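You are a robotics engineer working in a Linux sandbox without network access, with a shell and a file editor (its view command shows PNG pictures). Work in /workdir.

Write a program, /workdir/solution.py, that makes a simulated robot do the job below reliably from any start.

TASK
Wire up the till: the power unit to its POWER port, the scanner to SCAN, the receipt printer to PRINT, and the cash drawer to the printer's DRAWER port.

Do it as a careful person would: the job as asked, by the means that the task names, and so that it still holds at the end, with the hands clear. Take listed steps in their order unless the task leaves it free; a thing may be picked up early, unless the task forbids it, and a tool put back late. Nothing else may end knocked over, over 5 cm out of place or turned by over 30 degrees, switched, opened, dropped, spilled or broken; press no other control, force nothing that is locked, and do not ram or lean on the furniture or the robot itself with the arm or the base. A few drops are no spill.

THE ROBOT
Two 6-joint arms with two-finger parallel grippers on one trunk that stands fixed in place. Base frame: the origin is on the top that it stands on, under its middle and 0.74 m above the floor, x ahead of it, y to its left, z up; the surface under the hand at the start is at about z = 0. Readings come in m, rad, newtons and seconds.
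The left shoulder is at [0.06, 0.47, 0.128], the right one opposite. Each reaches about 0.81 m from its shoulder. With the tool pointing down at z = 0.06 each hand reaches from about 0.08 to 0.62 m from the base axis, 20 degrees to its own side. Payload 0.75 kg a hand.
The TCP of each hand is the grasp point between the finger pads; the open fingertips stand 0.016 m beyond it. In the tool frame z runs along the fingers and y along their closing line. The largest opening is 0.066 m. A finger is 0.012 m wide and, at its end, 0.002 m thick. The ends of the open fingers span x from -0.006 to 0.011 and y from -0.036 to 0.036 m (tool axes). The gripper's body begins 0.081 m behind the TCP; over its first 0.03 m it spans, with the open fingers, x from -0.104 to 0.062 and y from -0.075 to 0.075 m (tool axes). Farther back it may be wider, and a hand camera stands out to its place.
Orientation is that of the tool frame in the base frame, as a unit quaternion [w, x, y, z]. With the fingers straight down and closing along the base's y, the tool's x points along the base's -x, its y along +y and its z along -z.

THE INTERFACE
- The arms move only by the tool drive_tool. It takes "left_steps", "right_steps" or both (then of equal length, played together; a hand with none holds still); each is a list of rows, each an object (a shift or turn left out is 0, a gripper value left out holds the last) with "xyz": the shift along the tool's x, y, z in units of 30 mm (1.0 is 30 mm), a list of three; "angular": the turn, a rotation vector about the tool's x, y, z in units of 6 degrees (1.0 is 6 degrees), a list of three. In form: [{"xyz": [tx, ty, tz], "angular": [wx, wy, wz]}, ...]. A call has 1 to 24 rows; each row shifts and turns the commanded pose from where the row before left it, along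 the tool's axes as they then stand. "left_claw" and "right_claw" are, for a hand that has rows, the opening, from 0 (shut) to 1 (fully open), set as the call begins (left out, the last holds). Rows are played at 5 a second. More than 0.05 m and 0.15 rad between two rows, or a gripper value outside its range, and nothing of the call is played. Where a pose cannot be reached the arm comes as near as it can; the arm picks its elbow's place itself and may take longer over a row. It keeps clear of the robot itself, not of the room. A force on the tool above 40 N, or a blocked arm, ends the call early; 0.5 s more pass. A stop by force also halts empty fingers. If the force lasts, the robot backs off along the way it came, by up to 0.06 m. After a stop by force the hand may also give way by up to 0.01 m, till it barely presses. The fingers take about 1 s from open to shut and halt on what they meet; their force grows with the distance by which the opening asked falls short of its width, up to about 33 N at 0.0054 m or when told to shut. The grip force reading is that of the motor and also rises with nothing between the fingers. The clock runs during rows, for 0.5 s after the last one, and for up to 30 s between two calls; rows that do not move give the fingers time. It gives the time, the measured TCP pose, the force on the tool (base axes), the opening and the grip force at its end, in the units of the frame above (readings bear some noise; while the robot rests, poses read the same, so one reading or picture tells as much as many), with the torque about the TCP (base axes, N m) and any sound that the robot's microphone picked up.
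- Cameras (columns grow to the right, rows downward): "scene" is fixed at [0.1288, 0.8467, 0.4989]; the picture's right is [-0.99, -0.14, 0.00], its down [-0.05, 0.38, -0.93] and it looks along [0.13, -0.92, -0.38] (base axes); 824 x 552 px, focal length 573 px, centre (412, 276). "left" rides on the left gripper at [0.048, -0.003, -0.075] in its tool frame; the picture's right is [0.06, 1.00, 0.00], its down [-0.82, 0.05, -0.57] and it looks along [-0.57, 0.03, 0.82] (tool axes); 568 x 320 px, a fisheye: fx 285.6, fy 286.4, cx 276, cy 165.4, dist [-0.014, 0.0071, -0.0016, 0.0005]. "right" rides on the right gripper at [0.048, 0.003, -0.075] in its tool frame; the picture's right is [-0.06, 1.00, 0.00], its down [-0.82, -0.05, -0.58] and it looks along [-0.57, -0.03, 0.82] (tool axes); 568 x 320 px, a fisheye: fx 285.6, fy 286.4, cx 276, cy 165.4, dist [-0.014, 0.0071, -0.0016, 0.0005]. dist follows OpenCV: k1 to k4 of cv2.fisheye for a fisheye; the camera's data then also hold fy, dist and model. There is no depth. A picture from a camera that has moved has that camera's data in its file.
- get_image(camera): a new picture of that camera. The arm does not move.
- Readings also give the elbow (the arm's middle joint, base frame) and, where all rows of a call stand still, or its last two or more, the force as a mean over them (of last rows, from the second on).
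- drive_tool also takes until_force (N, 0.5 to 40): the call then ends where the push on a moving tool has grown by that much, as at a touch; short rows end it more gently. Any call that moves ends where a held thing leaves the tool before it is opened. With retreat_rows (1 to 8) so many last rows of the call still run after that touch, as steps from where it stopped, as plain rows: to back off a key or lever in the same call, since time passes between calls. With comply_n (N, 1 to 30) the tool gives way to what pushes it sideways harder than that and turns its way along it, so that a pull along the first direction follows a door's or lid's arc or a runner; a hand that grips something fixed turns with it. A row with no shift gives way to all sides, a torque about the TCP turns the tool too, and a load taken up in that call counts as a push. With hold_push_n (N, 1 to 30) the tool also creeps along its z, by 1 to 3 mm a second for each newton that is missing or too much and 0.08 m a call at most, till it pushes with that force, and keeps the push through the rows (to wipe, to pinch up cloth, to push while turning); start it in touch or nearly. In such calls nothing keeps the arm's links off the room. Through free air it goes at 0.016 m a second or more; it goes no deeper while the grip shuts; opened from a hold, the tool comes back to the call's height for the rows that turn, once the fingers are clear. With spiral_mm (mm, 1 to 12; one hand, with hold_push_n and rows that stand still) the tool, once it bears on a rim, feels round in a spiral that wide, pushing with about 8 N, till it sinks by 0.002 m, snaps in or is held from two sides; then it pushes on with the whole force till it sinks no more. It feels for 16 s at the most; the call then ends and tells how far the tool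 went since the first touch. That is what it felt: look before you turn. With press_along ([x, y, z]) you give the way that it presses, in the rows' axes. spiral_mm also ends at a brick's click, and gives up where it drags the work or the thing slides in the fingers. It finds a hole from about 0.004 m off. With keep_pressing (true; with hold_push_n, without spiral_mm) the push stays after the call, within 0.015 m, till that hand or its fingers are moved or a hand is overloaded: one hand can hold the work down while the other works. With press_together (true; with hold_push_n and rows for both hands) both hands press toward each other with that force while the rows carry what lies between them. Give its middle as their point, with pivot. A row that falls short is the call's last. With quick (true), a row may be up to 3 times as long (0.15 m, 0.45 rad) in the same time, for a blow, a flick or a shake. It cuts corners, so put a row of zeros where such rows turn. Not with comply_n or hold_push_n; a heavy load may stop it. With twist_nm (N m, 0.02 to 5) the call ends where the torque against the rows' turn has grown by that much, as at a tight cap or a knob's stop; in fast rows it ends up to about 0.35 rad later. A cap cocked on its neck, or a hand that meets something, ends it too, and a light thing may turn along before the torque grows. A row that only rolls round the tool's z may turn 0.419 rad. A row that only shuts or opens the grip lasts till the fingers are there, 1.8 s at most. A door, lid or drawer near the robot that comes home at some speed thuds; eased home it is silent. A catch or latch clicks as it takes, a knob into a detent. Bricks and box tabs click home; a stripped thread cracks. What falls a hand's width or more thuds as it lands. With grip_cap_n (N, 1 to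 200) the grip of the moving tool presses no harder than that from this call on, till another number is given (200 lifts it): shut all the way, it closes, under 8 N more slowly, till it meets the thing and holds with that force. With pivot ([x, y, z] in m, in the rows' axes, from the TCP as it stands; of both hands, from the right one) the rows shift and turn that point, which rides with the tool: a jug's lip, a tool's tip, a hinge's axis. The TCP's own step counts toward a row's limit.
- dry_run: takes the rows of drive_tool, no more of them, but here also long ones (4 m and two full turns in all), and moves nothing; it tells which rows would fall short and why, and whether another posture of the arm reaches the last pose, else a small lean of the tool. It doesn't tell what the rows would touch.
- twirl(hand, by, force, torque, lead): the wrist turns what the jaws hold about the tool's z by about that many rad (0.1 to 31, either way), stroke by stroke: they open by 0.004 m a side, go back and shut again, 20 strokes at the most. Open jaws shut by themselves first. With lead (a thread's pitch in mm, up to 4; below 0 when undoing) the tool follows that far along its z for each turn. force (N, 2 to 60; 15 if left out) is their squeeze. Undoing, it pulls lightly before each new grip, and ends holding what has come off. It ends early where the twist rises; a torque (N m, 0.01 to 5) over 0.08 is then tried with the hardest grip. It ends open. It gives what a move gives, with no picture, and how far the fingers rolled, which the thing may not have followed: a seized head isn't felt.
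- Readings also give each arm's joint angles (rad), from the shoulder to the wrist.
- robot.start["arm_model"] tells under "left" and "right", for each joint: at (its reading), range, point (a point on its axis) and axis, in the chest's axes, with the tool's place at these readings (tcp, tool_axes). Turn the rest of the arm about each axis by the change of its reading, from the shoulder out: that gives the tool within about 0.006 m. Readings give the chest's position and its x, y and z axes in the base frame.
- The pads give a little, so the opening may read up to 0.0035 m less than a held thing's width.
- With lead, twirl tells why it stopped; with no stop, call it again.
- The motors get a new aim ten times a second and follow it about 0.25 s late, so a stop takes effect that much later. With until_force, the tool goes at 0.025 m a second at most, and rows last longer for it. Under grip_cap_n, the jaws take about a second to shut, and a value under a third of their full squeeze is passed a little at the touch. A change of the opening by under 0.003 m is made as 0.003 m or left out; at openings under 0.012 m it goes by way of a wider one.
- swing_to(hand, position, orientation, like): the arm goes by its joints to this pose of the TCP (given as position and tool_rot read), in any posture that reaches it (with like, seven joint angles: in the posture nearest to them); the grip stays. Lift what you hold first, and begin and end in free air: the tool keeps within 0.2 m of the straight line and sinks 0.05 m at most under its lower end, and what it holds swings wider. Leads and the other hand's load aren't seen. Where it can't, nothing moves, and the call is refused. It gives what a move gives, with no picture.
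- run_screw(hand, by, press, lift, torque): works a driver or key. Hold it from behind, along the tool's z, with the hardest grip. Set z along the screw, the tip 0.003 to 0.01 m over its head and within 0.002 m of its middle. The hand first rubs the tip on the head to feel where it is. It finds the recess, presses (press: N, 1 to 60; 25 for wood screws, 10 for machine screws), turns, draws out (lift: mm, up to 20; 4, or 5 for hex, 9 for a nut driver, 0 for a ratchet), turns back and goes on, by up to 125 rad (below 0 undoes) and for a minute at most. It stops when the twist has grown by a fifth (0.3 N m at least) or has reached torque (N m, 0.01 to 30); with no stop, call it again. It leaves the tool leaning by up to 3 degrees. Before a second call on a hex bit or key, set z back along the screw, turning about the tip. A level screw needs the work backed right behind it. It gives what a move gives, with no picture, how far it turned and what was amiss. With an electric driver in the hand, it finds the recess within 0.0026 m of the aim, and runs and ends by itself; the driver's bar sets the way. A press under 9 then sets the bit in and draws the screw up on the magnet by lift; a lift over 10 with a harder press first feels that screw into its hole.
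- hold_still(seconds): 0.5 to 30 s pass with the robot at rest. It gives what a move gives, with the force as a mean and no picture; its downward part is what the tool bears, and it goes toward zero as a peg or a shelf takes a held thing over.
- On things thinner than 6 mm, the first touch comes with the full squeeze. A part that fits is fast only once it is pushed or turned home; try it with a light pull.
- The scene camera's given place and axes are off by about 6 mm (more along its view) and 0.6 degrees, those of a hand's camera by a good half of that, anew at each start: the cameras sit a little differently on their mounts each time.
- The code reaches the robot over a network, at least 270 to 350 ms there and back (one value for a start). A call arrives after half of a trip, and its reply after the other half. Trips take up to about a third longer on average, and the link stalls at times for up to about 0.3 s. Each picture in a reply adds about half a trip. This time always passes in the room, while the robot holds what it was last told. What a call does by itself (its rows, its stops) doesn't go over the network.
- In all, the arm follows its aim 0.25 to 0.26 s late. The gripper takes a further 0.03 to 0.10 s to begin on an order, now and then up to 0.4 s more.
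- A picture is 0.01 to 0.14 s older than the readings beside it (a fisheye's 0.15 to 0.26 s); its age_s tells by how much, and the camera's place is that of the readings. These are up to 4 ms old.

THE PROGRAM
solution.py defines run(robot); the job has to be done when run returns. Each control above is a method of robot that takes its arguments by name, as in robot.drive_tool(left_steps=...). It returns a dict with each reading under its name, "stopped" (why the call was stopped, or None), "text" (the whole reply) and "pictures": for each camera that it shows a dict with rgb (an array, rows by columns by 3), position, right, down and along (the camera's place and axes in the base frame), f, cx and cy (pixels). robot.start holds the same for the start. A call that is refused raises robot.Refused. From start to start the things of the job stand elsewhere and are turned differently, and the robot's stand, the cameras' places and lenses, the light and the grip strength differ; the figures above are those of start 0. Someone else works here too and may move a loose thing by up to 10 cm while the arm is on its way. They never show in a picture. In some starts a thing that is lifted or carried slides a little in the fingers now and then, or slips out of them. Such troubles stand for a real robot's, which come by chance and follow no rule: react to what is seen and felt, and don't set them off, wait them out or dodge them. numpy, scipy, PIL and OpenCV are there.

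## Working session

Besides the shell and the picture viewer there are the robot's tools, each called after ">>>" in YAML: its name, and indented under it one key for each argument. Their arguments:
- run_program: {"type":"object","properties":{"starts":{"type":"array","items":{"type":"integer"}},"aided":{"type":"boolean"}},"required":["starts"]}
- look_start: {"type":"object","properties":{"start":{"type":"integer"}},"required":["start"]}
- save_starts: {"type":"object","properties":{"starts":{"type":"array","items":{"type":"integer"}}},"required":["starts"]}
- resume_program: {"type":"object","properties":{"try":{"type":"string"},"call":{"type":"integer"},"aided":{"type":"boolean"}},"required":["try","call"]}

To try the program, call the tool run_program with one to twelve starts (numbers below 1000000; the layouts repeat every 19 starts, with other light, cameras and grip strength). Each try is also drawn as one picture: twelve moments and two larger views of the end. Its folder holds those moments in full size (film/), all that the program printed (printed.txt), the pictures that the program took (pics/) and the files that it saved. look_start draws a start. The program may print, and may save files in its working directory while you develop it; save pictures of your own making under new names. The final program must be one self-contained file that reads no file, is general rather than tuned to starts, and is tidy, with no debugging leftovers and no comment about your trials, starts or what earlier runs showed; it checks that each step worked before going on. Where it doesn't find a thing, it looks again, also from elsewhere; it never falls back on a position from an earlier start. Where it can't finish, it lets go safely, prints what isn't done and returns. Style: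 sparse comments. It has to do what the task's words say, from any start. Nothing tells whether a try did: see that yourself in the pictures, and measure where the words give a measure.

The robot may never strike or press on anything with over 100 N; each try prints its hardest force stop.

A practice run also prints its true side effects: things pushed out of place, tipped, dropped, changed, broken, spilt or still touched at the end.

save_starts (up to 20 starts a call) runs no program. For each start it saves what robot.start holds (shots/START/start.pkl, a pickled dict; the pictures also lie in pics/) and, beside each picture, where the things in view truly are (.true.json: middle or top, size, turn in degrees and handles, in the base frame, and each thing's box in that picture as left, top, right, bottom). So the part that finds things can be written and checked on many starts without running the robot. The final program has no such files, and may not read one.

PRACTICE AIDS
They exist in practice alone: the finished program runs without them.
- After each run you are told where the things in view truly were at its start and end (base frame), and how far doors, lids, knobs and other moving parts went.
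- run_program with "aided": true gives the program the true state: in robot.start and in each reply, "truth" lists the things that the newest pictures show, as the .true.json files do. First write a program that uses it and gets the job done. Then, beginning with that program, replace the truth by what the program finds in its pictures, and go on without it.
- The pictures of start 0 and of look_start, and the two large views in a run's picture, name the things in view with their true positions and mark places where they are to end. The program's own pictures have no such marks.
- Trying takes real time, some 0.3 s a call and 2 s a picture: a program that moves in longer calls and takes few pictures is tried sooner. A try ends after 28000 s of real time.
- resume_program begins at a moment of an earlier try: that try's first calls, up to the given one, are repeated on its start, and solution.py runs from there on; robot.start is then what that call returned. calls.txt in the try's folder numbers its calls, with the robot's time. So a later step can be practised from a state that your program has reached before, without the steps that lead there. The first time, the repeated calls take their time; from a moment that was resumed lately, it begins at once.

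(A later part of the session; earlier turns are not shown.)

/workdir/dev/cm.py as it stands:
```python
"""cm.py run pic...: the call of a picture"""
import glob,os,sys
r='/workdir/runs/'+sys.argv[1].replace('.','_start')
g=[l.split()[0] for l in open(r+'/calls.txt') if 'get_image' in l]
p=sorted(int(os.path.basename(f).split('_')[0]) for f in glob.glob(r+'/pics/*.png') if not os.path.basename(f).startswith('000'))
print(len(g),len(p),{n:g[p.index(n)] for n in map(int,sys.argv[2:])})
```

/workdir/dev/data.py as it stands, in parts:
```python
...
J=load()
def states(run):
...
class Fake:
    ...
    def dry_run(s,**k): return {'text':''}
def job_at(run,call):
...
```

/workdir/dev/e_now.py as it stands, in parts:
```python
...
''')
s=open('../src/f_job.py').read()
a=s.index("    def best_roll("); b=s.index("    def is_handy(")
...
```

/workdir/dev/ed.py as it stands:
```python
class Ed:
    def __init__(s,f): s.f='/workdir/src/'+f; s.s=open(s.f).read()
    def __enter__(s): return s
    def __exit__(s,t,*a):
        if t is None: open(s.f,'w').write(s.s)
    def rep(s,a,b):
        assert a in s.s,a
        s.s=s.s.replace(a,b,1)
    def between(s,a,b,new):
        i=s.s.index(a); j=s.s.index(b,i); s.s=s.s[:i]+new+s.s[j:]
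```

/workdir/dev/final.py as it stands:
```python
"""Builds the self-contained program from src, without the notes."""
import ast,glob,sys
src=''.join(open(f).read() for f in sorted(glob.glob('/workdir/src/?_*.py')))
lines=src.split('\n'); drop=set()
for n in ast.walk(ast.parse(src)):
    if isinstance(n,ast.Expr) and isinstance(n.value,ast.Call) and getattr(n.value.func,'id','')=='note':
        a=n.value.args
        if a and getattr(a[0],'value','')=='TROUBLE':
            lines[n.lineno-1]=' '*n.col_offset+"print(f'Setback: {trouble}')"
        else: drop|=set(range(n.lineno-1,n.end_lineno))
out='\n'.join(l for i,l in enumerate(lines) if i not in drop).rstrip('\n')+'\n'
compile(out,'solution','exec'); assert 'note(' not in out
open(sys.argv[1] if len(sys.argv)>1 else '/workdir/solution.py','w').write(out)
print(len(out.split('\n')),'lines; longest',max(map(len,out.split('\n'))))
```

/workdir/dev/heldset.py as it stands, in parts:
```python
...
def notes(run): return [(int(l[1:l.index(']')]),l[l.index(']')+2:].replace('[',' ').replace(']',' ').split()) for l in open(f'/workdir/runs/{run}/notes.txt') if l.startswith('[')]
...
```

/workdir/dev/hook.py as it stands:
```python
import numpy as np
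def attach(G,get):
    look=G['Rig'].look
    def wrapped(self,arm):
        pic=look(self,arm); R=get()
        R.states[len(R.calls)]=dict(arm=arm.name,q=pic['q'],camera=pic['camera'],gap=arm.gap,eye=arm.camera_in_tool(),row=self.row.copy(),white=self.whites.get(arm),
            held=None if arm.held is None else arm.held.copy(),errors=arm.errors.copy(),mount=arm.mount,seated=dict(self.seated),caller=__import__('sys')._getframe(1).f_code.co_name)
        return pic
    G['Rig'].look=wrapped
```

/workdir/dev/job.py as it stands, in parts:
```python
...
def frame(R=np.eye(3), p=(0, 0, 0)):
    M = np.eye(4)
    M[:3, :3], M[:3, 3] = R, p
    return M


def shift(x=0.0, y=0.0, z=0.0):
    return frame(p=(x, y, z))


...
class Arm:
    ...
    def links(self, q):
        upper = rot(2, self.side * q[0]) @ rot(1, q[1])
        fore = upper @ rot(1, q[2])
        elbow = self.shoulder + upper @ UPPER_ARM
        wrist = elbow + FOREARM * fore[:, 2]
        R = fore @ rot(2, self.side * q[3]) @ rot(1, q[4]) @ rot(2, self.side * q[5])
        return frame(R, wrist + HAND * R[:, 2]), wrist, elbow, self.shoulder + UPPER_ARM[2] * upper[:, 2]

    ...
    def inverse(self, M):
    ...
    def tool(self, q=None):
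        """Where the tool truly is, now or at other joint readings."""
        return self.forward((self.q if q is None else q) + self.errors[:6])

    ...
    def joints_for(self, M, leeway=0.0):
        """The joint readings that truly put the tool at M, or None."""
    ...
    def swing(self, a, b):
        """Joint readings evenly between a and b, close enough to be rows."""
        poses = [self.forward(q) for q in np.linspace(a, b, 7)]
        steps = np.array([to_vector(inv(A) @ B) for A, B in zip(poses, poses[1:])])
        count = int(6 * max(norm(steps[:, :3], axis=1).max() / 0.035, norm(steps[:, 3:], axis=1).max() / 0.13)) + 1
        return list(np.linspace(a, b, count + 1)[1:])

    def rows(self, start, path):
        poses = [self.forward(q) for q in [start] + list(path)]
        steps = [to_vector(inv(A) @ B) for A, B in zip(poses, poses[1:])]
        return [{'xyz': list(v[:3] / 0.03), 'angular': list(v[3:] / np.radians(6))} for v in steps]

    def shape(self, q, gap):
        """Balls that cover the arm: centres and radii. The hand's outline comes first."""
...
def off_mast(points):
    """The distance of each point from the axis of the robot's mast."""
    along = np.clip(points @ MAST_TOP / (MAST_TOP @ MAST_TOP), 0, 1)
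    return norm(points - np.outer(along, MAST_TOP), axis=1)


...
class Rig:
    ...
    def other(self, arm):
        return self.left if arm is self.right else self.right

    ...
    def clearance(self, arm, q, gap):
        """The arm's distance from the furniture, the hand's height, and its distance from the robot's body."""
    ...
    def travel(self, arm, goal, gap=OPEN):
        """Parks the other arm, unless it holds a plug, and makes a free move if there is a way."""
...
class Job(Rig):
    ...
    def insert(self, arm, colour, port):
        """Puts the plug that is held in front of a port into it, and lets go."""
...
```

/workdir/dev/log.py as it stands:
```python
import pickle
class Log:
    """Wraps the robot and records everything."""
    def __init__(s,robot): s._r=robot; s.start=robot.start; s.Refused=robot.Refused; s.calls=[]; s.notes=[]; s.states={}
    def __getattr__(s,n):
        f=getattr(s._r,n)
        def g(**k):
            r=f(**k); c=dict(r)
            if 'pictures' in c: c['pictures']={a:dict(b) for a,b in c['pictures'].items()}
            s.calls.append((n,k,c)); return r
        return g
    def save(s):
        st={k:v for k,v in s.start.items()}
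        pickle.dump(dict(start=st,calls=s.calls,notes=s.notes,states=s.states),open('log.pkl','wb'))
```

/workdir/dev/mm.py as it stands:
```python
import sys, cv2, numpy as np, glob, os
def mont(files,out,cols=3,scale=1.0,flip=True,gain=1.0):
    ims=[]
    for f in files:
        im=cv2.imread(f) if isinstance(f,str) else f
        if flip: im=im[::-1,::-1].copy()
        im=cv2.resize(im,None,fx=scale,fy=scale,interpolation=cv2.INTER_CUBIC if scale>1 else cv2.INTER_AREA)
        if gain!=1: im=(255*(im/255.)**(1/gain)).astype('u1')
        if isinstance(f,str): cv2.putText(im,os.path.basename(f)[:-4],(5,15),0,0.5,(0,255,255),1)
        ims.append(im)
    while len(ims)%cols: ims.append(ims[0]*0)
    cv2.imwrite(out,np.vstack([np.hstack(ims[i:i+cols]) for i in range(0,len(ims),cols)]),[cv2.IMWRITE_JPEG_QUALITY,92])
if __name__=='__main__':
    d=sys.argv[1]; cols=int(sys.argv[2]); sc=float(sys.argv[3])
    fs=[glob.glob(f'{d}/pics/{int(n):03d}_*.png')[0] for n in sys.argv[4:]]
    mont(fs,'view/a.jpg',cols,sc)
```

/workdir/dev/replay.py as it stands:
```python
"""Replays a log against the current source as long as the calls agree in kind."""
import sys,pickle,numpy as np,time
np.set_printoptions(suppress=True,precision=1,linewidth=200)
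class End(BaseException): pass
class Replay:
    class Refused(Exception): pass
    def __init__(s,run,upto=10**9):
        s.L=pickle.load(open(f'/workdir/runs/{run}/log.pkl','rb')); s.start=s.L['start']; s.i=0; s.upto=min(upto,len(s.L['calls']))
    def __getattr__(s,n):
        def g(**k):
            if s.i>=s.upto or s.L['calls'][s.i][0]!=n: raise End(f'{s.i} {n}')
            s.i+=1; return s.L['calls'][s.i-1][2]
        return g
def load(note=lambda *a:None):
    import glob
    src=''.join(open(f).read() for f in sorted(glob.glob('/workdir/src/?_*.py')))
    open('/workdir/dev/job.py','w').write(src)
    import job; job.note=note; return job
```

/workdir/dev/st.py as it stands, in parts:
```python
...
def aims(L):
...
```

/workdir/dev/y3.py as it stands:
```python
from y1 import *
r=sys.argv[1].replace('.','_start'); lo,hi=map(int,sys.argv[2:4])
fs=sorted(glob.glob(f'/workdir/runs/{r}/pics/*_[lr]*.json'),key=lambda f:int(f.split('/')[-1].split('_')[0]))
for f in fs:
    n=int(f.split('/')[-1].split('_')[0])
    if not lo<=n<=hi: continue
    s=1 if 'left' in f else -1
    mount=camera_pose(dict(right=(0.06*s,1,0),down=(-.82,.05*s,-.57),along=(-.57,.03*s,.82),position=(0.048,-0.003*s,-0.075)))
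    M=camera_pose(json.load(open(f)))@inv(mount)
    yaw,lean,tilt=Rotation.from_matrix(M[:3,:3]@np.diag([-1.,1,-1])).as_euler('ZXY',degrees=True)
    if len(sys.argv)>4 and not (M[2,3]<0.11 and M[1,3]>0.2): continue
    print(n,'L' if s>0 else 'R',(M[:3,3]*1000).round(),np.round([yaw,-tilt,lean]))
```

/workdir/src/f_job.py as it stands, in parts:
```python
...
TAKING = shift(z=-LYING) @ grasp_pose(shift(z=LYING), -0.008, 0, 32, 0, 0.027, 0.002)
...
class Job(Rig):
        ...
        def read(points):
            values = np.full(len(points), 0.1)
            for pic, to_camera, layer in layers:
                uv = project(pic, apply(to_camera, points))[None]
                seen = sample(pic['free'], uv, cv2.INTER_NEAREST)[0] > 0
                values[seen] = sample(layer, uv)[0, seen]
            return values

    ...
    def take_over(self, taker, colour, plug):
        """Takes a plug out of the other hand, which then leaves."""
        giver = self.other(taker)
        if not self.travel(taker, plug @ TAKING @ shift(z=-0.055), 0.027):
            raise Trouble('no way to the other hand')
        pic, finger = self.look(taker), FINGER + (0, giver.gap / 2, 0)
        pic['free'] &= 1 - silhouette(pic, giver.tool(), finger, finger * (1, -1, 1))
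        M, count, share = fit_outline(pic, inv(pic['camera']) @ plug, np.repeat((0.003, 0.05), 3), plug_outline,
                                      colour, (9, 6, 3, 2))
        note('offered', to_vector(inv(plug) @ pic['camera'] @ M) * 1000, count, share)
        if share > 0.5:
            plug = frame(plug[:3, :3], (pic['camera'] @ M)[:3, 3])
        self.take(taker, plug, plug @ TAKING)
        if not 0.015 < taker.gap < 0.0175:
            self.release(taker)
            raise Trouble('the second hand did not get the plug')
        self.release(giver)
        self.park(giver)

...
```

```bash
cd /workdir; cp dev/final_v5.py solution.py; grep -E "SIDE|giver|meeting|offered|TROUBLE|grasp|hold |pull |gap|aside" runs/068_start417/notes.txt | awk -F'[][]' '$2>270 && $2<470' | cut -c1-130; cd dev; cat > y8.py <<'EOF'
from data import *
np.set_printoptions(suppress=True,precision=1,linewidth=200)
L=states('068_start417')
print([(i,c[0][:3],[k[:7] for k in c[1]],(c[2].get('text','')[:150] if c[0]=='dry_run' else '')) for i,c in enumerate(L['calls'],1) if 308<=i<=320])
EOF
python3 y8.py
```

```text
[281] grasp black PRINTER right [ 337.7 -275.8    5.7] -7.659 0.00106 [-7.7 32.   0. ]
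[288] gap 0.0139
[289] SIDE
[301] giver left 3.009 [-122.2   30.     0. ]
[301] meeting left [210.  80.  90.] 57.83 0.7854
[309] gap 0.0139
[316] TROUBLE no way to the other hand
[328] grasp black PRINT right [207.   83.9   6.5] 62.12 0.1519 [62.1 32.   0. ]
[335] gap 0.0139
[336] SIDE
[348] giver left 4.108 [-117.7   30.     0. ]
[348] meeting left [210.  80.  90.] 62.35 0.7854
[356] gap 0.0139
[365] offered [  1.8  -2.3  -1.1   5.7  28.3 -17. ] 34 0.8095
[370] gap 0.0158
[374] hold 29 0 0.0158 0.002569
[400] grasp black PRINTER right [ 342.  -270.7    5.5] -25.59 0 [-25.6  32.    0. ]
[407] gap 0.0158
[409] hold 19 0 0.0158 0.0008764
[435] grasp yellow LOCK right [ 372.4 -482.2    5.3] -89.12 7.936 [-101.1   16.     8. ]
[439] pull [ 311.3 -448.1    7.5] -29.12
[444] gap 0.0023
[461] grasp yellow LOCK right [ 225.4 -459.5    4.8] -130.8 1.179 [-130.8   32.     0. ]
[469] gap 0.0158
[(308, 'dri', ['left_st'], ''), (309, 'dri', ['left_st', 'left_cl'], ''), (310, 'dri', ['left_st'], ''), (311, 'dri', ['left_st'], ''), (312, 'dri', ['left_st'], ''), (313, 'dri', ['left_st'], ''), (314, 'dry', ['right_s'], "right hand would fall short: row 22, 23 (row 22: the arm would meet the robot's body; short by 0.013 m and 0.035 rad; another posture of the arm reach"), (315, 'dry', ['right_s'], "right hand would fall short: row 22, 23 (row 22: the arm would meet the robot's body; short by 0.021 m and 0.052 rad; another posture of the arm reach"), (316, 'dry', ['right_s'], "right hand would fall short: row 20, 21, 22, 23 (row 20: the arm would meet the robot's body; short by 0.025 m and 0.052 rad; another posture of the a"), (317, 'dri', ['left_st'], ''), (318, 'dri', ['left_st', 'left_cl'], ''), (319, 'dri', ['left_st'], ''), (320, 'dri', ['left_st'], '')]
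```

```bash
cd /workdir/dev; cat > y9.py <<'EOF'
from data import *
np.set_printoptions(suppress=True,precision=1,linewidth=200)
def show(run,call,x,y,h,roll,tname):
    job,L=job_at(run,call); taker=getattr(job,tname)
    M=J.frame(J.rot(2,np.radians(h)),(x/1000,y/1000,0.09)); tool=M@J.frame(J.rot(0,-roll))@J.TAKING
    for z in (0.005,-0.055):
        q=taker.joints_for(tool@J.shift(z=z)); c,r=taker.shape(q,0.027); a,s=job.other(taker).shape(job.other(taker).q,0.027)
        print(run,z,job.clearance(taker,q,0.027)*1000,'mast',(J.off_mast(c)-r).min()*1000,'apart',(J.norm(c[:,None]-a,axis=-1)-r[:,None]-s).min()*1000,'wrist',taker.links(q)[1]*1000)
show('068_start417',314,210,80,57.83,.7854,'right')
show('068_start417',362,210,80,62.35,.7854,'right')
L=states('068_start417'); print(L['calls'][313][2]['text'][:600])
import re
for run in ('058_start322','059_start208','060_start146','061_start189','062_start322'):
    for l in open(f'/workdir/runs/{run}/notes.txt'):
        if 'meeting' in l: print(run,l.strip())
EOF
python3 y9.py
```

```text
068_start417 0.005 [135.7  73.1  82.3] mast 112.2621657274854 apart 5.926993192295018 wrist [ 50.4  50.5 216.6]
068_start417 -0.055 [194.2 109.1  56.5] mast 86.50014050569985 apart 40.35027218261143 wrist [  3.   43.5 252.5]
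068_start417 0.005 [134.7  73.1  80.7] mast 110.67106285263608 apart 7.658920718051071 wrist [ 53.   37.3 216.6]
068_start417 -0.055 [192.8 109.1  54.7] mast 84.69425451489884 apart 40.83962653966199 wrist [  6.3  26.6 252.5]
right hand would fall short: row 22, 23 (row 22: the arm would meet the robot's body; short by 0.013 m and 0.035 rad; another posture of the arm reaches the last pose)
058_start322 [38] meeting left [240. -40.  90.] 27.7 -0.7854
060_start146 [41] meeting right [180. 120.  90.] -82.75 0.7854
061_start189 [54] meeting left [210.  80.  90.] 55.08 0.7854
061_start189 [122] meeting left [270.   0.  90.] 46.1 -0.7854
062_start322 [59] meeting left [210. -40.  90.] 44.09 -0.7854
```

```bash
cd /workdir; cat > solution.py <<'EOF'
import sys; sys.path.insert(0,'/workdir/dev')
def run(robot):
    from data import J,job_at,np
    import st
    job,L=job_at('068_start417',313); job.robot=robot
    for i,a,P,r in st.aims(L):
        if i<=313: getattr(job,a.name).aim=a.inverse(P[-1])
    t=job.right; M=J.frame(J.rot(2,np.radians(57.83)),(.21,.08,0.09)); tool=M@J.frame(J.rot(0,-.7854))@J.TAKING
    for d in (0.085,0.07,0.055,0.04,0.025,0.0):
        q=t.joints_for(tool@J.shift(z=-d))
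        if q is None: print(d,None); continue
        far=t.joints_for(J.shift(0.04,-0.06,0.02)@tool@J.shift(z=-d))
        path=t.swing(t.aim,far)+t.swing(far,q); path=[path[round(i)] for i in np.linspace(len(path)-1,0,min(len(path),24))[::-1]]
        print(d,robot.dry_run(right_steps=t.rows(t.aim,path))['text'][:130])
EOF
```

```text
(no output)
```

>>> resume_program:
  try: "068_start417"
  call: 313

```text
start 417: the program ran to its end; ended at 601 s after 6 calls; force stops 0; side effects: wj black lead a is still touched; picture: runs/069_start417/film.png
truly, at the start (base frame, m): red lead middle [0.307, 0.089, 0.004]; red plug middle [0.287, 0.311, 0.008], turned -6.0 degrees; red plug middle [0.354, -0.129, 0.008], turned -176.0 degrees; yellow lead middle [0.361, -0.259, 0.003]; yellow plug middle [0.358, -0.033, 0.008], turned 1.0 degrees; yellow plug middle [0.364, -0.485, 0.008], turned -179.0 degrees; blue lead middle [0.324, 0.097, 0.003]; blue plug middle [0.347, 0.317, 0.008], turned 0.0 degrees; blue plug middle [0.31, -0.124, 0.008], turned -171.0 degrees; black lead middle [0.321, -0.13, 0.004]; black plug middle [0.346, 0.093, 0.008], turned -6.0 degrees; black plug middle [0.294, -0.353, 0.008], turned 172.0 degrees
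truly, at the end (base frame, m): red lead middle [0.269, 0.248, 0.016]; red plug middle [0.367, 0.385, 0.032], turned -90.0 degrees; red plug middle [0.367, 0.145, 0.032], turned -90.0 degrees; yellow lead middle [0.361, -0.259, 0.003]; yellow plug middle [0.358, -0.033, 0.008], turned 1.0 degrees; yellow plug middle [0.364, -0.485, 0.008], turned -179.0 degrees; blue lead middle [0.255, 0.169, 0.015]; blue plug middle [0.367, 0.27, 0.032], turned -90.0 degrees; blue plug middle [0.367, 0.075, 0.032], turned -90.0 degrees; black lead middle [0.206, -0.12, 0.037]; black plug middle [0.208, 0.077, 0.094], turned -33.0 degrees; black plug middle [0.33, -0.277, 0.009], turned -80.0 degrees
0.085 right hand would fall short: row 24 (row 24: the arm would meet the robot's body; short by 0.009 m and 0.0 rad; no clear posture r
0.07 every row is in reach
0.055 every row is in reach
0.04 every row is in reach
0.025 every row is in reach
0.0 every row is in reach
```

```bash
cd /workdir/dev; cat > /tmp/e4.py <<'EOF'
from ed import Ed
with Ed('f_job.py') as e:
    e.rep("if not self.travel(taker, plug @ TAKING @ shift(z=-0.055), 0.027):",
          "if not any(self.travel(taker, plug @ TAKING @ shift(z=-distance), 0.027) for distance in (0.055, 0.04)):")
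EOF
PYTHONPATH=. python3 /tmp/e4.py; cd ..; python3 dev/final.py; cp solution.py dev/final_v6.py; grep -nE "open\(|import |print\(|#" solution.py | cut -c1-150; python3 - <<'EOF'
import ast,re
s=open('/workdir/solution.py').read(); t=ast.parse(s)
names=[n.name for n in ast.walk(t) if isinstance(n,(ast.FunctionDef,ast.ClassDef))]
names+=[x.id for n in t.body if isinstance(n,ast.Assign) for y in n.targets for x in ast.walk(y) if isinstance(x,ast.Name)]
print('unused:',[n for n in names if len(re.findall(r'\b'+n+r'\b',s))<2])
EOF
```

```text
1714 lines; longest 120
2:import functools
3:import itertools
5:import cv2
6:import numpy as np
7:from numpy.linalg import inv, norm
8:from scipy.spatial.transform import Rotation
10:# ---------------------------------------------------------------- geometry
58:# ---------------------------------------------------------------- pictures
83:# ---------------------------------------------------------------- the devices' faces
84:# Row frame: origin at the SCAN port, x into the devices, y to the left, z up.
113:# In mm: place along the row, hole (height 0: round), dark housing, labels (text, y, z, width).
281:# ---------------------------------------------------------------- plugs
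282:# Plug frame: origin in the middle of the body, x towards the tip, z up.
422:    # The front edge can merge with the hole or a dark housing behind it.
560:# ---------------------------------------------------------------- the arms
565:# A joint at rest in free air is never farther than this from its aim.
570:# Outline of the hand in tool axes (mm); the fingers' y is counted from their inner face.
693:# ---------------------------------------------------------------- moving and looking
694:# What stands on the counter, in the row frame (mm): x from, x to, y from, y to, height.
702:# Views of the faces for learning an arm's errors: row x and y, height, yaw, tilt, lean.
874:        # The aim is reckoned by adding up rows, which drifts.
969:# ---------------------------------------------------------------- the job
974:# A plug whose best grasp costs more than this is first pulled free by its cable.
976:# Kinds of grasps: the places along the plug, the tilts and the skews, each best first.
996:# The tool of a hand that takes a plug over, in the plug's frame.
1038:    # ---- finding
1047:        # The robot's own parts and the shadow of a coloured plug can look like a black plug.
1153:    # ---- planning
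1213:                # The plug may tip a little in the fingers.
1246:    # ---- handling
1372:        # The shoulder gives way, and the arm counts as blocked if it lags by more.
1613:            # A lead that is pushed rather than pulled can roll its other plug over, or shove it deeper into a loop.
1655:            print(f'Setback: {trouble}')
1670:                print(f'Setback: {trouble}')
1690:                print(f'Setback: {trouble}')
1706:        print('Stopped:', trouble)
1711:            print(f'The {arm.name} arm is not parked: {trouble}')
1713:    print('Not plugged in: ' + ', '.join(missing) if missing else 'All four leads are plugged in.')
unused: []
```

>>> run_program:
  starts: [419,420,421,422,423,424,425,426,427,428,429,430]

```text
start 419: the program ran to its end; ended at 892 s after 474 calls; force stops 0; side effects: none; picture: runs/070_start419/film.png
truly, at the start (base frame, m): red lead middle [0.331, 0.063, 0.003]; red plug middle [0.344, 0.287, 0.008], turned -3.0 degrees; red plug middle [0.318, -0.161, 0.008], turned 177.0 degrees; yellow lead middle [0.322, -0.25, 0.003]; yellow plug middle [0.339, -0.025, 0.008], turned -4.0 degrees; yellow plug middle [0.304, -0.475, 0.008], turned 176.0 degrees; blue lead middle [0.202, 0.151, 0.003]; blue plug middle [0.259, 0.368, 0.008], turned -15.0 degrees; blue plug middle [0.145, -0.066, 0.008], turned 165.0 degrees; black lead middle [0.204, -0.109, 0.003]; black plug middle [0.171, 0.113, 0.008], turned 10.0 degrees; black plug middle [0.236, -0.331, 0.008], turned -172.0 degrees
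truly, at the end (base frame, m): red lead middle [0.264, 0.259, 0.013]; red plug middle [0.367, 0.385, 0.032], turned -90.0 degrees; red plug middle [0.367, 0.145, 0.032], turned -90.0 degrees; yellow lead middle [0.25, -0.246, 0.016]; yellow plug middle [0.368, -0.168, 0.032], turned -90.0 degrees; yellow plug middle [0.367, -0.3, 0.032], turned -90.0 degrees; blue lead middle [0.275, 0.138, 0.021]; blue plug middle [0.367, 0.27, 0.032], turned -89.0 degrees; blue plug middle [0.367, 0.075, 0.032], turned -89.0 degrees; black lead middle [0.252, -0.054, 0.014]; black plug middle [0.367, 0.005, 0.032], turned -91.0 degrees; black plug middle [0.366, -0.103, 0.033], turned -89.0 degrees
All four leads are plugged in.

start 420: the program ran to its end; ended at 675 s after 371 calls; force stops 0; side effects: none; picture: runs/070_start420/film.png
truly, at the start (base frame, m): red lead middle [0.335, 0.221, 0.003]; red plug middle [0.347, 0.445, 0.008], turned -3.0 degrees; red plug middle [0.324, -0.003, 0.008], turned 177.0 degrees; yellow lead middle [0.252, -0.061, 0.003]; yellow plug middle [0.276, 0.164, 0.008], turned -4.0 degrees; yellow plug middle [0.23, -0.286, 0.008], turned 174.0 degrees; blue lead middle [0.221, 0.104, 0.003]; blue plug middle [0.216, 0.328, 0.008], turned 2.0 degrees; blue plug middle [0.226, -0.12, 0.008], turned -180.0 degrees; black lead middle [0.3, -0.129, 0.004]; black plug middle [0.229, 0.081, 0.009], turned 30.0 degrees; black plug middle [0.34, -0.348, 0.008], turned -169.0 degrees
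truly, at the end (base frame, m): red lead middle [0.267, 0.277, 0.013]; red plug middle [0.367, 0.385, 0.032], turned -91.0 degrees; red plug middle [0.367, 0.145, 0.032], turned -90.0 degrees; yellow lead middle [0.25, -0.236, 0.014]; yellow plug middle [0.369, -0.168, 0.033], turned -90.0 degrees; yellow plug middle [0.369, -0.3, 0.032], turned -90.0 degrees; blue lead middle [0.255, 0.171, 0.015]; blue plug middle [0.367, 0.27, 0.032], turned -90.0 degrees; blue plug middle [0.367, 0.075, 0.032], turned -90.0 degrees; black lead middle [0.25, -0.054, 0.014]; black plug middle [0.366, 0.005, 0.032], turned -89.0 degrees; black plug middle [0.366, -0.102, 0.032], turned -89.0 degrees; front fence middle [0.338, 0.594, 0.029], turned 0.0 degrees; price ticket middle [0.213, 0.66, 0.03], turned -90.0 degrees; price ticket middle [0.263, 0.66, 0.03], turned -90.0 degrees; lane divider middle [0.368, 0.642, 0.038], turned -90.0 degrees
All four leads are plugged in.

start 421: the program ran to its end; ended at 1267 s after 851 calls; force stops 1, the hardest at 42 N; side effects: none; picture: runs/070_start421/film.png
truly, at the start (base frame, m): red lead middle [0.236, 0.061, 0.003]; red plug middle [0.255, 0.284, 0.008], turned -5.0 degrees; red plug middle [0.216, -0.163, 0.008], turned 175.0 degrees; yellow lead middle [0.154, -0.087, 0.003]; yellow plug middle [0.163, 0.139, 0.008], turned -2.0 degrees; yellow plug middle [0.145, -0.312, 0.008], turned 178.0 degrees; blue lead middle [0.111, 0.109, 0.003]; blue plug middle [0.153, 0.329, 0.008], turned -12.0 degrees; blue plug middle [0.082, -0.112, 0.008], turned 174.0 degrees; black lead middle [0.043, -0.118, 0.003]; black plug middle [0.075, 0.104, 0.008], turned -8.0 degrees; black plug middle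 [0.012, -0.34, 0.008], turned 172.0 degrees
truly, at the end (base frame, m): red lead middle [0.165, 0.263, 0.014]; red plug middle [0.266, 0.384, 0.032], turned -88.0 degrees; red plug middle [0.267, 0.145, 0.032], turned -90.0 degrees; yellow lead middle [0.151, -0.227, 0.014]; yellow plug middle [0.269, -0.168, 0.032], turned -90.0 degrees; yellow plug middle [0.269, -0.3, 0.032], turned -90.0 degrees; blue lead middle [0.157, 0.164, 0.015]; blue plug middle [0.267, 0.27, 0.032], turned -90.0 degrees; blue plug middle [0.267, 0.075, 0.032], turned -90.0 degrees; black lead middle [0.164, -0.092, 0.016]; black plug middle [0.267, 0.005, 0.032], turned -89.0 degrees; black plug middle [0.267, -0.103, 0.032], turned -89.0 degrees; fittings block middle [0.238, 0.642, 0.01], turned -90.0 degrees; display leaflet middle [0.512, 0.65, 0.133], turned -90.0 degrees
Setback: the fingers do not hold the plug alone and squarely
Setback: stopped in row 5 (left hand): the force on the tool passed its limit at 42 N (the readings are from after the stop); the commanded pose is now the measured one
Setback: the fingers did not get down
Setback: a pose was out of reach
All four leads are plugged in.

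start 422: the program ran to its end; ended at 856 s after 469 calls; force stops 0; side effects: none; picture: runs/070_start422/film.png
truly, at the start (base frame, m): red lead middle [0.335, 0.177, 0.003]; red plug middle [0.334, 0.402, 0.008], turned 0.0 degrees; red plug middle [0.336, -0.047, 0.008], turned -180.0 degrees; yellow lead middle [0.258, -0.18, 0.003]; yellow plug middle [0.271, 0.045, 0.008], turned -3.0 degrees; yellow plug middle [0.246, -0.406, 0.008], turned 177.0 degrees; blue lead middle [0.305, -0.038, 0.003]; blue plug middle [0.272, 0.183, 0.008], turned 9.0 degrees; blue plug middle [0.339, -0.26, 0.008], turned -171.0 degrees; black lead middle [0.119, -0.025, 0.003]; black plug middle [0.161, 0.195, 0.008], turned -11.0 degrees; black plug middle [0.076, -0.245, 0.008], turned 169.0 degrees
truly, at the end (base frame, m): red lead middle [0.264, 0.215, 0.014]; red plug middle [0.367, 0.335, 0.032], turned -90.0 degrees; red plug middle [0.367, 0.095, 0.032], turned -90.0 degrees; yellow lead middle [0.25, -0.289, 0.015]; yellow plug middle [0.369, -0.218, 0.032], turned -90.0 degrees; yellow plug middle [0.369, -0.35, 0.032], turned -89.0 degrees; blue lead middle [0.254, 0.118, 0.015]; blue plug middle [0.366, 0.22, 0.032], turned -88.0 degrees; blue plug middle [0.367, 0.025, 0.032], turned -91.0 degrees; black lead middle [0.251, -0.113, 0.014]; black plug middle [0.367, -0.045, 0.032], turned -90.0 degrees; black plug middle [0.367, -0.152, 0.032], turned -89.0 degrees; front fence middle [0.338, 0.544, 0.029], turned 0.0 degrees; fittings block middle [0.338, 0.592, 0.01], turned -90.0 degrees; display leaflet middle [0.612, 0.6, 0.133], turned -90.0 degrees
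Setback: the fingers did not get down
All four leads are plugged in.

start 423: the program ran to its end; ended at 617 s after 362 calls; force stops 0; side effects: none; picture: runs/070_start423/film.png
truly, at the start (base frame, m): red lead middle [0.3, 0.099, 0.003]; red plug middle [0.276, 0.322, 0.008], turned 6.0 degrees; red plug middle [0.324, -0.124, 0.008], turned -174.0 degrees; yellow lead middle [0.178, -0.158, 0.004]; yellow plug middle [0.128, 0.062, 0.008], turned 9.0 degrees; yellow plug middle [0.237, -0.376, 0.008], turned -166.0 degrees; blue lead middle [0.228, 0.016, 0.003]; blue plug middle [0.248, 0.239, 0.008], turned -5.0 degrees; blue plug middle [0.21, -0.207, 0.008], turned 175.0 degrees; black lead middle [0.18, -0.043, 0.003]; black plug middle [0.191, 0.178, 0.008], turned 2.0 degrees; black plug middle [0.169, -0.261, 0.008], turned -168.0 degrees
truly, at the end (base frame, m): red lead middle [0.263, 0.259, 0.014]; red plug middle [0.367, 0.385, 0.032], turned -90.0 degrees; red plug middle [0.367, 0.145, 0.032], turned -90.0 degrees; yellow lead middle [0.251, -0.234, 0.015]; yellow plug middle [0.369, -0.168, 0.032], turned -90.0 degrees; yellow plug middle [0.369, -0.3, 0.032], turned -90.0 degrees; blue lead middle [0.255, 0.17, 0.016]; blue plug middle [0.367, 0.27, 0.032], turned -89.0 degrees; blue plug middle [0.367, 0.075, 0.033], turned -90.0 degrees; black lead middle [0.266, -0.088, 0.016]; black plug middle [0.367, 0.005, 0.032], turned -89.0 degrees; black plug middle [0.367, -0.102, 0.032], turned -89.0 degrees; front fence middle [0.338, 0.594, 0.029], turned 0.0 degrees; price ticket middle [0.213, 0.66, 0.03], turned -90.0 degrees; price ticket middle [0.263, 0.66, 0.03], turned -90.0 degrees; lane divider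 middle [0.368, 0.642, 0.038], turned -90.0 degrees
All four leads are plugged in.

start 424: the program ran to its end; ended at 722 s after 437 calls; force stops 0; side effects: none; picture: runs/070_start424/film.png
truly, at the start (base frame, m): red lead middle [0.275, 0.183, 0.003]; red plug middle [0.217, 0.399, 0.008], turned 15.0 degrees; red plug middle [0.332, -0.034, 0.008], turned -165.0 degrees; yellow lead middle [0.227, -0.199, 0.003]; yellow plug middle [0.249, 0.026, 0.008], turned -6.0 degrees; yellow plug middle [0.202, -0.423, 0.008], turned 174.0 degrees; blue lead middle [0.229, 0.01, 0.003]; blue plug middle [0.254, 0.233, 0.008], turned -5.0 degrees; blue plug middle [0.19, -0.211, 0.008], turned 165.0 degrees; black lead middle [0.128, -0.009, 0.003]; black plug middle [0.147, 0.214, 0.008], turned -5.0 degrees; black plug middle [0.109, -0.232, 0.008], turned 175.0 degrees
truly, at the end (base frame, m): red lead middle [0.263, 0.261, 0.015]; red plug middle [0.367, 0.385, 0.032], turned -90.0 degrees; red plug middle [0.367, 0.145, 0.032], turned -90.0 degrees; yellow lead middle [0.251, -0.244, 0.015]; yellow plug middle [0.369, -0.168, 0.032], turned -90.0 degrees; yellow plug middle [0.369, -0.3, 0.032], turned -90.0 degrees; blue lead middle [0.255, 0.169, 0.014]; blue plug middle [0.367, 0.27, 0.032], turned -90.0 degrees; blue plug middle [0.367, 0.075, 0.032], turned -90.0 degrees; black lead middle [0.251, -0.051, 0.015]; black plug middle [0.367, 0.005, 0.032], turned -91.0 degrees; black plug middle [0.367, -0.102, 0.032], turned -89.0 degrees; front fence middle [0.338, 0.594, 0.029], turned 0.0 degrees; lane divider middle [0.368, 0.642, 0.038], turned -90.0 degrees; fittings block middle [0.338, 0.642, 0.01], turned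 -90.0 degrees; lane divider middle [0.368, 0.69, 0.038], turned -90.0 degrees
All four leads are plugged in.

start 425: the program ran to its end; ended at 744 s after 412 calls; force stops 0; side effects: none; picture: runs/070_start425/film.png
truly, at the start (base frame, m): red lead middle [0.302, 0.125, 0.003]; red plug middle [0.305, 0.349, 0.008], turned -1.0 degrees; red plug middle [0.308, -0.098, 0.008], turned -174.0 degrees; yellow lead middle [0.294, -0.231, 0.003]; yellow plug middle [0.273, -0.006, 0.008], turned 3.0 degrees; yellow plug middle [0.316, -0.456, 0.008], turned -175.0 degrees; blue lead middle [0.245, 0.056, 0.003]; blue plug middle [0.245, 0.28, 0.008], turned 0.0 degrees; blue plug middle [0.246, -0.168, 0.008], turned -180.0 degrees; black lead middle [0.196, -0.119, 0.003]; black plug middle [0.19, 0.105, 0.008], turned 2.0 degrees; black plug middle [0.202, -0.343, 0.008], turned -178.0 degrees
truly, at the end (base frame, m): red lead middle [0.263, 0.26, 0.014]; red plug middle [0.367, 0.385, 0.032], turned -90.0 degrees; red plug middle [0.367, 0.145, 0.032], turned -90.0 degrees; yellow lead middle [0.251, -0.244, 0.015]; yellow plug middle [0.369, -0.168, 0.032], turned -90.0 degrees; yellow plug middle [0.369, -0.3, 0.032], turned -90.0 degrees; blue lead middle [0.255, 0.17, 0.015]; blue plug middle [0.367, 0.27, 0.032], turned -90.0 degrees; blue plug middle [0.367, 0.075, 0.033], turned -89.0 degrees; black lead middle [0.251, -0.051, 0.015]; black plug middle [0.367, 0.006, 0.032], turned -91.0 degrees; black plug middle [0.366, -0.102, 0.033], turned -89.0 degrees; front fence middle [0.338, 0.594, 0.029], turned 0.0 degrees; price ticket middle [0.263, 0.66, 0.03], turned -90.0 degrees; lane divider middle [0.368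, 0.642, 0.038], turned -90.0 degrees; fittings block middle [0.338, 0.642, 0.01], turned -90.0 degrees
All four leads are plugged in.

start 426: the program ran to its end; ended at 615 s after 350 calls; force stops 0; side effects: none; picture: runs/070_start426/film.png
truly, at the start (base frame, m): red lead middle [0.33, 0.148, 0.003]; red plug middle [0.311, 0.371, 0.008], turned 5.0 degrees; red plug middle [0.349, -0.076, 0.008], turned -175.0 degrees; yellow lead middle [0.287, -0.169, 0.003]; yellow plug middle [0.28, 0.057, 0.008], turned 2.0 degrees; yellow plug middle [0.294, -0.395, 0.008], turned -178.0 degrees; blue lead middle [0.25, 0.024, 0.003]; blue plug middle [0.203, 0.243, 0.008], turned 12.0 degrees; blue plug middle [0.297, -0.195, 0.008], turned -168.0 degrees; black lead middle [0.185, -0.11, 0.003]; black plug middle [0.179, 0.114, 0.008], turned 2.0 degrees; black plug middle [0.191, -0.334, 0.008], turned -178.0 degrees
truly, at the end (base frame, m): red lead middle [0.262, 0.26, 0.014]; red plug middle [0.366, 0.385, 0.032], turned -90.0 degrees; red plug middle [0.367, 0.145, 0.032], turned -90.0 degrees; yellow lead middle [0.251, -0.242, 0.016]; yellow plug middle [0.369, -0.167, 0.033], turned -92.0 degrees; yellow plug middle [0.369, -0.3, 0.032], turned -90.0 degrees; blue lead middle [0.255, 0.168, 0.015]; blue plug middle [0.367, 0.27, 0.032], turned -90.0 degrees; blue plug middle [0.367, 0.075, 0.032], turned -90.0 degrees; black lead middle [0.251, -0.058, 0.016]; black plug middle [0.367, 0.005, 0.032], turned -89.0 degrees; black plug middle [0.367, -0.102, 0.032], turned -90.0 degrees; front fence middle [0.338, 0.594, 0.029], turned 0.0 degrees; price ticket middle [0.213, 0.66, 0.03], turned -90.0 degrees; price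 ticket middle [0.263, 0.66, 0.03], turned -90.0 degrees; lane divider middle [0.368, 0.642, 0.038], turned -90.0 degrees
All four leads are plugged in.

start 427: the program ran to its end; ended at 676 s after 400 calls; force stops 0; side effects: none; picture: runs/070_start427/film.png
truly, at the start (base frame, m): red lead middle [0.244, 0.197, 0.003]; red plug middle [0.206, 0.418, 0.008], turned 10.0 degrees; red plug middle [0.282, -0.024, 0.008], turned -170.0 degrees; yellow lead middle [0.235, -0.209, 0.003]; yellow plug middle [0.187, 0.011, 0.008], turned 18.0 degrees; yellow plug middle [0.258, -0.434, 0.008], turned -178.0 degrees; blue lead middle [0.242, 0.012, 0.003]; blue plug middle [0.218, 0.235, 0.008], turned 5.0 degrees; blue plug middle [0.267, -0.211, 0.008], turned -173.0 degrees; black lead middle [0.241, -0.117, 0.003]; black plug middle [0.21, 0.105, 0.008], turned 8.0 degrees; black plug middle [0.273, -0.338, 0.008], turned -170.0 degrees
truly, at the end (base frame, m): red lead middle [0.214, 0.256, 0.014]; red plug middle [0.317, 0.385, 0.032], turned -90.0 degrees; red plug middle [0.317, 0.145, 0.032], turned -90.0 degrees; yellow lead middle [0.201, -0.243, 0.016]; yellow plug middle [0.319, -0.168, 0.033], turned -90.0 degrees; yellow plug middle [0.319, -0.3, 0.032], turned -90.0 degrees; blue lead middle [0.205, 0.167, 0.015]; blue plug middle [0.317, 0.27, 0.032], turned -89.0 degrees; blue plug middle [0.317, 0.075, 0.032], turned -89.0 degrees; black lead middle [0.201, -0.054, 0.014]; black plug middle [0.317, 0.005, 0.032], turned -90.0 degrees; black plug middle [0.317, -0.102, 0.032], turned -89.0 degrees; front fence middle [0.288, 0.594, 0.029], turned 0.0 degrees; lane divider middle [0.318, 0.642, 0.038],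 turned -90.0 degrees; price ticket middle [0.213, 0.66, 0.03], turned -90.0 degrees; fittings block middle [0.288, 0.642, 0.01], turned -90.0 degrees
All four leads are plugged in.

start 428: the program ran to its end; ended at 725 s after 381 calls; force stops 0; side effects: none; picture: runs/070_start428/film.png
truly, at the start (base frame, m): red lead middle [0.323, 0.064, 0.003]; red plug middle [0.306, 0.288, 0.008], turned 4.0 degrees; red plug middle [0.34, -0.16, 0.008], turned -176.0 degrees; yellow lead middle [0.267, -0.075, 0.003]; yellow plug middle [0.289, 0.15, 0.008], turned -5.0 degrees; yellow plug middle [0.246, -0.3, 0.008], turned 175.0 degrees; blue lead middle [0.191, 0.011, 0.003]; blue plug middle [0.147, 0.23, 0.008], turned 11.0 degrees; blue plug middle [0.236, -0.209, 0.008], turned -169.0 degrees; black lead middle [0.109, -0.02, 0.003]; black plug middle [0.05, 0.196, 0.008], turned 15.0 degrees; black plug middle [0.168, -0.236, 0.008], turned -165.0 degrees
truly, at the end (base frame, m): red lead middle [0.263, 0.259, 0.014]; red plug middle [0.367, 0.385, 0.032], turned -90.0 degrees; red plug middle [0.367, 0.145, 0.032], turned -90.0 degrees; yellow lead middle [0.251, -0.243, 0.015]; yellow plug middle [0.369, -0.168, 0.033], turned -90.0 degrees; yellow plug middle [0.369, -0.3, 0.032], turned -90.0 degrees; blue lead middle [0.258, 0.162, 0.017]; blue plug middle [0.367, 0.27, 0.032], turned -90.0 degrees; blue plug middle [0.367, 0.075, 0.032], turned -89.0 degrees; black lead middle [0.251, -0.055, 0.015]; black plug middle [0.367, 0.005, 0.032], turned -89.0 degrees; black plug middle [0.367, -0.102, 0.032], turned -89.0 degrees
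All four leads are plugged in.

start 429: the program ran to its end; ended at 780 s after 427 calls; force stops 0; side effects: none; picture: runs/070_start429/film.png
truly, at the start (base frame, m): red lead middle [0.33, 0.162, 0.003]; red plug middle [0.341, 0.386, 0.008], turned -3.0 degrees; red plug middle [0.32, -0.062, 0.008], turned 177.0 degrees; yellow lead middle [0.284, -0.113, 0.003]; yellow plug middle [0.288, 0.109, 0.008], turned 7.0 degrees; yellow plug middle [0.289, -0.333, 0.008], turned -166.0 degrees; blue lead middle [0.224, 0.098, 0.003]; blue plug middle [0.288, 0.312, 0.008], turned -16.0 degrees; blue plug middle [0.161, -0.117, 0.008], turned 163.0 degrees; black lead middle [0.271, 0.01, 0.005]; black plug middle [0.216, 0.227, 0.008], turned 20.0 degrees; black plug middle [0.302, -0.212, 0.008], turned -177.0 degrees
truly, at the end (base frame, m): red lead middle [0.263, 0.259, 0.015]; red plug middle [0.367, 0.385, 0.032], turned -90.0 degrees; red plug middle [0.367, 0.145, 0.032], turned -90.0 degrees; yellow lead middle [0.25, -0.242, 0.015]; yellow plug middle [0.368, -0.168, 0.033], turned -91.0 degrees; yellow plug middle [0.369, -0.3, 0.032], turned -90.0 degrees; blue lead middle [0.261, 0.15, 0.015]; blue plug middle [0.367, 0.27, 0.032], turned -89.0 degrees; blue plug middle [0.367, 0.075, 0.032], turned -89.0 degrees; black lead middle [0.255, -0.068, 0.014]; black plug middle [0.367, 0.005, 0.032], turned -90.0 degrees; black plug middle [0.367, -0.102, 0.032], turned -90.0 degrees
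Setback: the fingers did not get down
All four leads are plugged in.

start 430: the program ran to its end; ended at 750 s after 436 calls; force stops 0; side effects: none; picture: runs/070_start430/film.png
truly, at the start (base frame, m): red lead middle [0.339, 0.041, 0.003]; red plug middle [0.323, 0.264, 0.008], turned 4.0 degrees; red plug middle [0.354, -0.183, 0.008], turned -178.0 degrees; yellow lead middle [0.336, -0.217, 0.003]; yellow plug middle [0.327, 0.009, 0.008], turned 0.0 degrees; yellow plug middle [0.352, -0.443, 0.008], turned -177.0 degrees; blue lead middle [0.238, 0.119, 0.003]; blue plug middle [0.249, 0.343, 0.008], turned -3.0 degrees; blue plug middle [0.229, -0.105, 0.008], turned 177.0 degrees; black lead middle [0.172, -0.076, 0.003]; black plug middle [0.164, 0.147, 0.008], turned 2.0 degrees; black plug middle [0.179, -0.3, 0.008], turned -178.0 degrees
truly, at the end (base frame, m): red lead middle [0.263, 0.258, 0.014]; red plug middle [0.367, 0.385, 0.032], turned -90.0 degrees; red plug middle [0.367, 0.145, 0.032], turned -90.0 degrees; yellow lead middle [0.251, -0.242, 0.015]; yellow plug middle [0.369, -0.168, 0.033], turned -91.0 degrees; yellow plug middle [0.369, -0.3, 0.032], turned -90.0 degrees; blue lead middle [0.254, 0.171, 0.016]; blue plug middle [0.367, 0.27, 0.032], turned -89.0 degrees; blue plug middle [0.366, 0.076, 0.033], turned -91.0 degrees; black lead middle [0.251, -0.053, 0.015]; black plug middle [0.367, 0.005, 0.032], turned -89.0 degrees; black plug middle [0.367, -0.102, 0.032], turned -90.0 degrees; front fence middle [0.338, 0.594, 0.029], turned 0.0 degrees; price ticket middle [0.213, 0.66, 0.03], turned -90.0 degrees; price ticket middle [0.263, 0.66, 0.03], turned -90.0 degrees; lane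 divider middle [0.368, 0.642, 0.038], turned -90.0 degrees
Setback: the fingers do not hold the plug alone and squarely
All four leads are plugged in.
```

```bash
cd /workdir/dev; cat ends.py; python3 y3.py 070.419 400 9999 | awk '{printf "%s | ", $0} NR%3==0{print ""}' | sed 's/\. */ /g'; echo; python3 y3.py 070.421 40 420 | awk '{printf "%s | ", $0} NR%3==0{print ""}' | sed 's/\. */ /g'
```

```text
"""ends.py run...: the end views"""
import sys,glob,cv2,numpy as np; sys.path.insert(0,'/workdir/dev')
from mm import mont
ims=[]
for r in sys.argv[1:]:
    for d in sorted(glob.glob(f'/workdir/runs/{r}')):
        f=sorted(glob.glob(d+'/film/*.png')+glob.glob(d+'/film/*.jpg'))[11]; im=cv2.imread(f); im=(255*(im/255)**.8).astype('u1'); cv2.putText(im,d.split('/')[-1],(5,30),0,1.1,(0,255,255),2); ims.append(im)
mont(ims,'/workdir/view/a.jpg',4,0.6*640/ims[0].shape[1]*1.05,flip=False)
401 R [ 304 -434 64 ] [-92 31 10 ] | 407 R [ 307 -464 44 ] [-91 32 10 ] | 412 R [ 320 -285 53 ] [ 4 33 1 ] | 
414 R [ 330 -287 47 ] [ 4 32 0 ] | 416 R [ 338 -288 48 ] [ 4 33 -0 ] | 429 R [ 341 -293 89 ] [ 2 15 0 ] | 
431 R [ 282 -165 221 ] [1 4 0 ] | 433 R [305 -52 129 ] [52 3 -2 ] | 435 R [349 14 128 ] [52 2 -2 ] | 
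437 R [351 15 127 ] [92 1 -3 ] | 452 R [ 280 -172 213 ] [ 1 3 -1 ] | 454 R [ 241 -109 132 ] [39 4 -1 ] | 
456 R [300 -60 96 ] [40 3 -2 ] | 471 R [ 280 -174 220 ] [1 4 0 ] | 473 R [ 191 -183 125 ] [16 4 0 ] | 
475 R [ 261 -165 96 ] [17 3 -0 ] | 478 R [ 233 -163 61 ] [18 34 1 ] | 484 R [ 255 -159 45 ] [18 34 0 ] | 
489 R [ 317 -151 55 ] [ 3 33 2 ] | 491 R [ 328 -157 50 ] [ 4 33 1 ] | 493 R [ 333 -157 48 ] [ 3 33 0 ] | 
503 R [ 340 -161 88 ] [ 2 15 1 ] | 508 L [345 380 90 ] [ 3 14 -3 ] | 510 L [340 265 87 ] [ 3 13 -3 ] | 
512 L [340 141 87 ] [ 3 12 -3 ] | 514 L [340 71 85 ] [ 3 13 -3 ] | 520 R [340 14 89 ] [ 1 15 0 ] | 
522 R [339 -92 84 ] [ 2 15 0 ] | 524 R [ 343 -159 86 ] [ 2 15 0 ] | 526 R [ 345 -292 87 ] [ 2 15 0 ] | 

42 L [214 364 80 ] [ 1 24 -1 ] | 46 L [163 226 98 ] [-63 26 0 ] | 48 L [185 269 216 ] [2 2 0 ] | 
51 L [ 87 257 219 ] [ 2 3 -1 ] | 53 L [181 106 195 ] [2 3 0 ] | 56 L [246 202 120 ] [86 1 -2 ] | 
58 L [250 223 107 ] [86 30 -3 ] | 79 L [184 269 219 ] [ 2 3 -0 ] | 82 L [ 86 261 217 ] [ 2 3 -1 ] | 
84 L [181 121 196 ] [2 3 0 ] | 88 L [187 366 197 ] [3 3 0 ] | 90 L [107 256 216 ] [ 2 3 -0 ] | 
94 L [142 206 196 ] [122 -1 -2 ] | 98 L [202 188 194 ] [91 1 -2 ] | 106 R [ 149 -197 197 ] [-121 -0 5 ] | 
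114 L [186 79 127 ] [80 0 -2 ] | 116 L [198 157 91 ] [80 1 -2 ] | 121 L [197 139 57 ] [80 28 -3 ] | 
128 L [201 161 36 ] [80 28 -3 ] | 135 L [230 378 43 ] [ 0 30 -2 ] | 137 L [240 382 45 ] [ 0 29 -1 ] | 
139 L [247 382 45 ] [-0 29 -1 ] | 151 L [246 384 81 ] [ 1 13 -0 ] | 156 L [186 141 213 ] [2 3 0 ] | 
158 L [170 74 125 ] [-80 1 3 ] | 160 L [181 -3 92 ] [-81 1 3 ] | 164 L [172 23 52 ] [-81 32 0 ] | 
170 L [181 4 38 ] [-81 32 1 ] | 176 L [226 134 48 ] [-0 36 -3 ] | 178 L [237 141 45 ] [ 0 36 -2 ] | 
180 L [244 140 45 ] [ 0 37 -1 ] | 192 L [244 143 80 ] [ 1 14 -0 ] | 194 L [190 174 212 ] [3 2 1 ] | 
197 L [ 87 170 213 ] [ 2 3 -0 ] | 199 L [117 251 124 ] [66 1 -2 ] | 202 L [152 327 92 ] [67 1 -2 ] | 
209 L [142 300 59 ] [65 32 -3 ] | 216 L [148 323 41 ] [66 32 -3 ] | 221 L [185 176 210 ] [2 2 1 ] | 
224 L [ 86 173 211 ] [ 2 3 -0 ] | 226 L [ 91 -34 120 ] [-92 0 3 ] | 228 L [ 85 -92 88 ] [-93 16 2 ] | 
235 L [ 81 -82 43 ] [-94 31 1 ] | 242 L [  85 -107 34 ] [-94 33 1 ] | 248 L [226 66 47 ] [-0 33 -2 ] | 
251 L [240 71 44 ] [ 0 33 -2 ] | 253 L [246 69 45 ] [ 0 33 -2 ] | 266 L [243 75 73 ] [ 1 14 1 ] | 
268 L [191 266 217 ] [3 3 0 ] | 271 L [125 324 124 ] [67 1 -2 ] | 274 L [154 369 118 ] [86 15 -3 ] | 
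335 L [186 279 215 ] [ 2 1 -1 ] | 340 L [107 308 125 ] [60 -0 -2 ] | 346 L [134 348 123 ] [60 14 -3 ] | 
398 L [185 271 218 ] [ 2 2 -0 ] | 403 L [ 83 263 218 ] [ 2 2 -1 ] | 408 L [ 45 274 129 ] [38 0 -3 ] | 
413 L [107 323 98 ] [38 1 -2 ] | 
```

```bash
cd /workdir/dev; python3 cm.py 070.419 416 429 526; python3 cm.py 070.421 268 274 335 346 398; sed -n 335,352p ../runs/070_start419/calls.txt | tr '\n' ';'; echo; python3 - <<'EOF'
import glob,re
# logged runs: how far short of home was a plug seen, with and without a snap heard before
import numpy as np
res={True:[],False:[]}
for f in sorted(glob.glob('/workdir/runs/0[3-6]*/notes.txt')):
    if f.split('/')[-2][:3] not in('033','035','047','057','068'): continue
    snap=None; port=None
    for l in open(f):
        w=l.split()
        if len(w)<2: continue
        if w[1] in('press','stop'): snap=w[-1]=='True'
        if w[1]=='port': port=w[2]
        if w[1]=='home' and snap is not None and w[2]=='False':
            v=[float(x) for x in re.findall(r'-?\d+\.?\d*',l.split('False')[1])]
            res[snap].append((-v[0],v[-1],port,f.split('/')[-2],w[0])); snap=None
for k,r in res.items():
    x=np.array([v[0] for v in r]); print('snap',k,len(x),np.percentile(x,[0,5,50,95,99,100]).round(1))
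print([v for v in res[False] if v[0]<3.5])
print([v for v in res[True] if v[0]>1.6])
EOF
```

```text
127 127 {416: '368', 429: '380', 526: '473'}
150 150 {268: '231', 274: '237', 335: '296', 346: '306', 398: '357'}
335 645.7 s drive_tool;336 647.2 s drive_tool;337 648.6 s drive_tool;338 650.1 s drive_tool;339 653.2 s drive_tool;340 654.6 s drive_tool;341 656.3 s drive_tool;342 658.2 s drive_tool;343 659.8 s drive_tool;344 660.2 s get_image;345 663.0 s drive_tool;346 663.3 s get_image;347 668.5 s drive_tool;348 668.8 s get_image;349 671.7 s drive_tool;350 672.0 s get_image;351 675.7 s drive_tool;352 677.7 s drive_tool;
snap True 447 [-0.5 -0.2  0.1  0.7  1.1  1.2]
snap False 3 [1.5 1.6 2.4 2.8 2.8 2.8]
[(2.4, 0.4412, 'PRINT', '033_start212', '[519]'), (2.8, 1.0, 'SCAN', '035_start151', '[203]'), (1.5, 1.0, 'PRINTER', '035_start180', '[420]')]
[]
```

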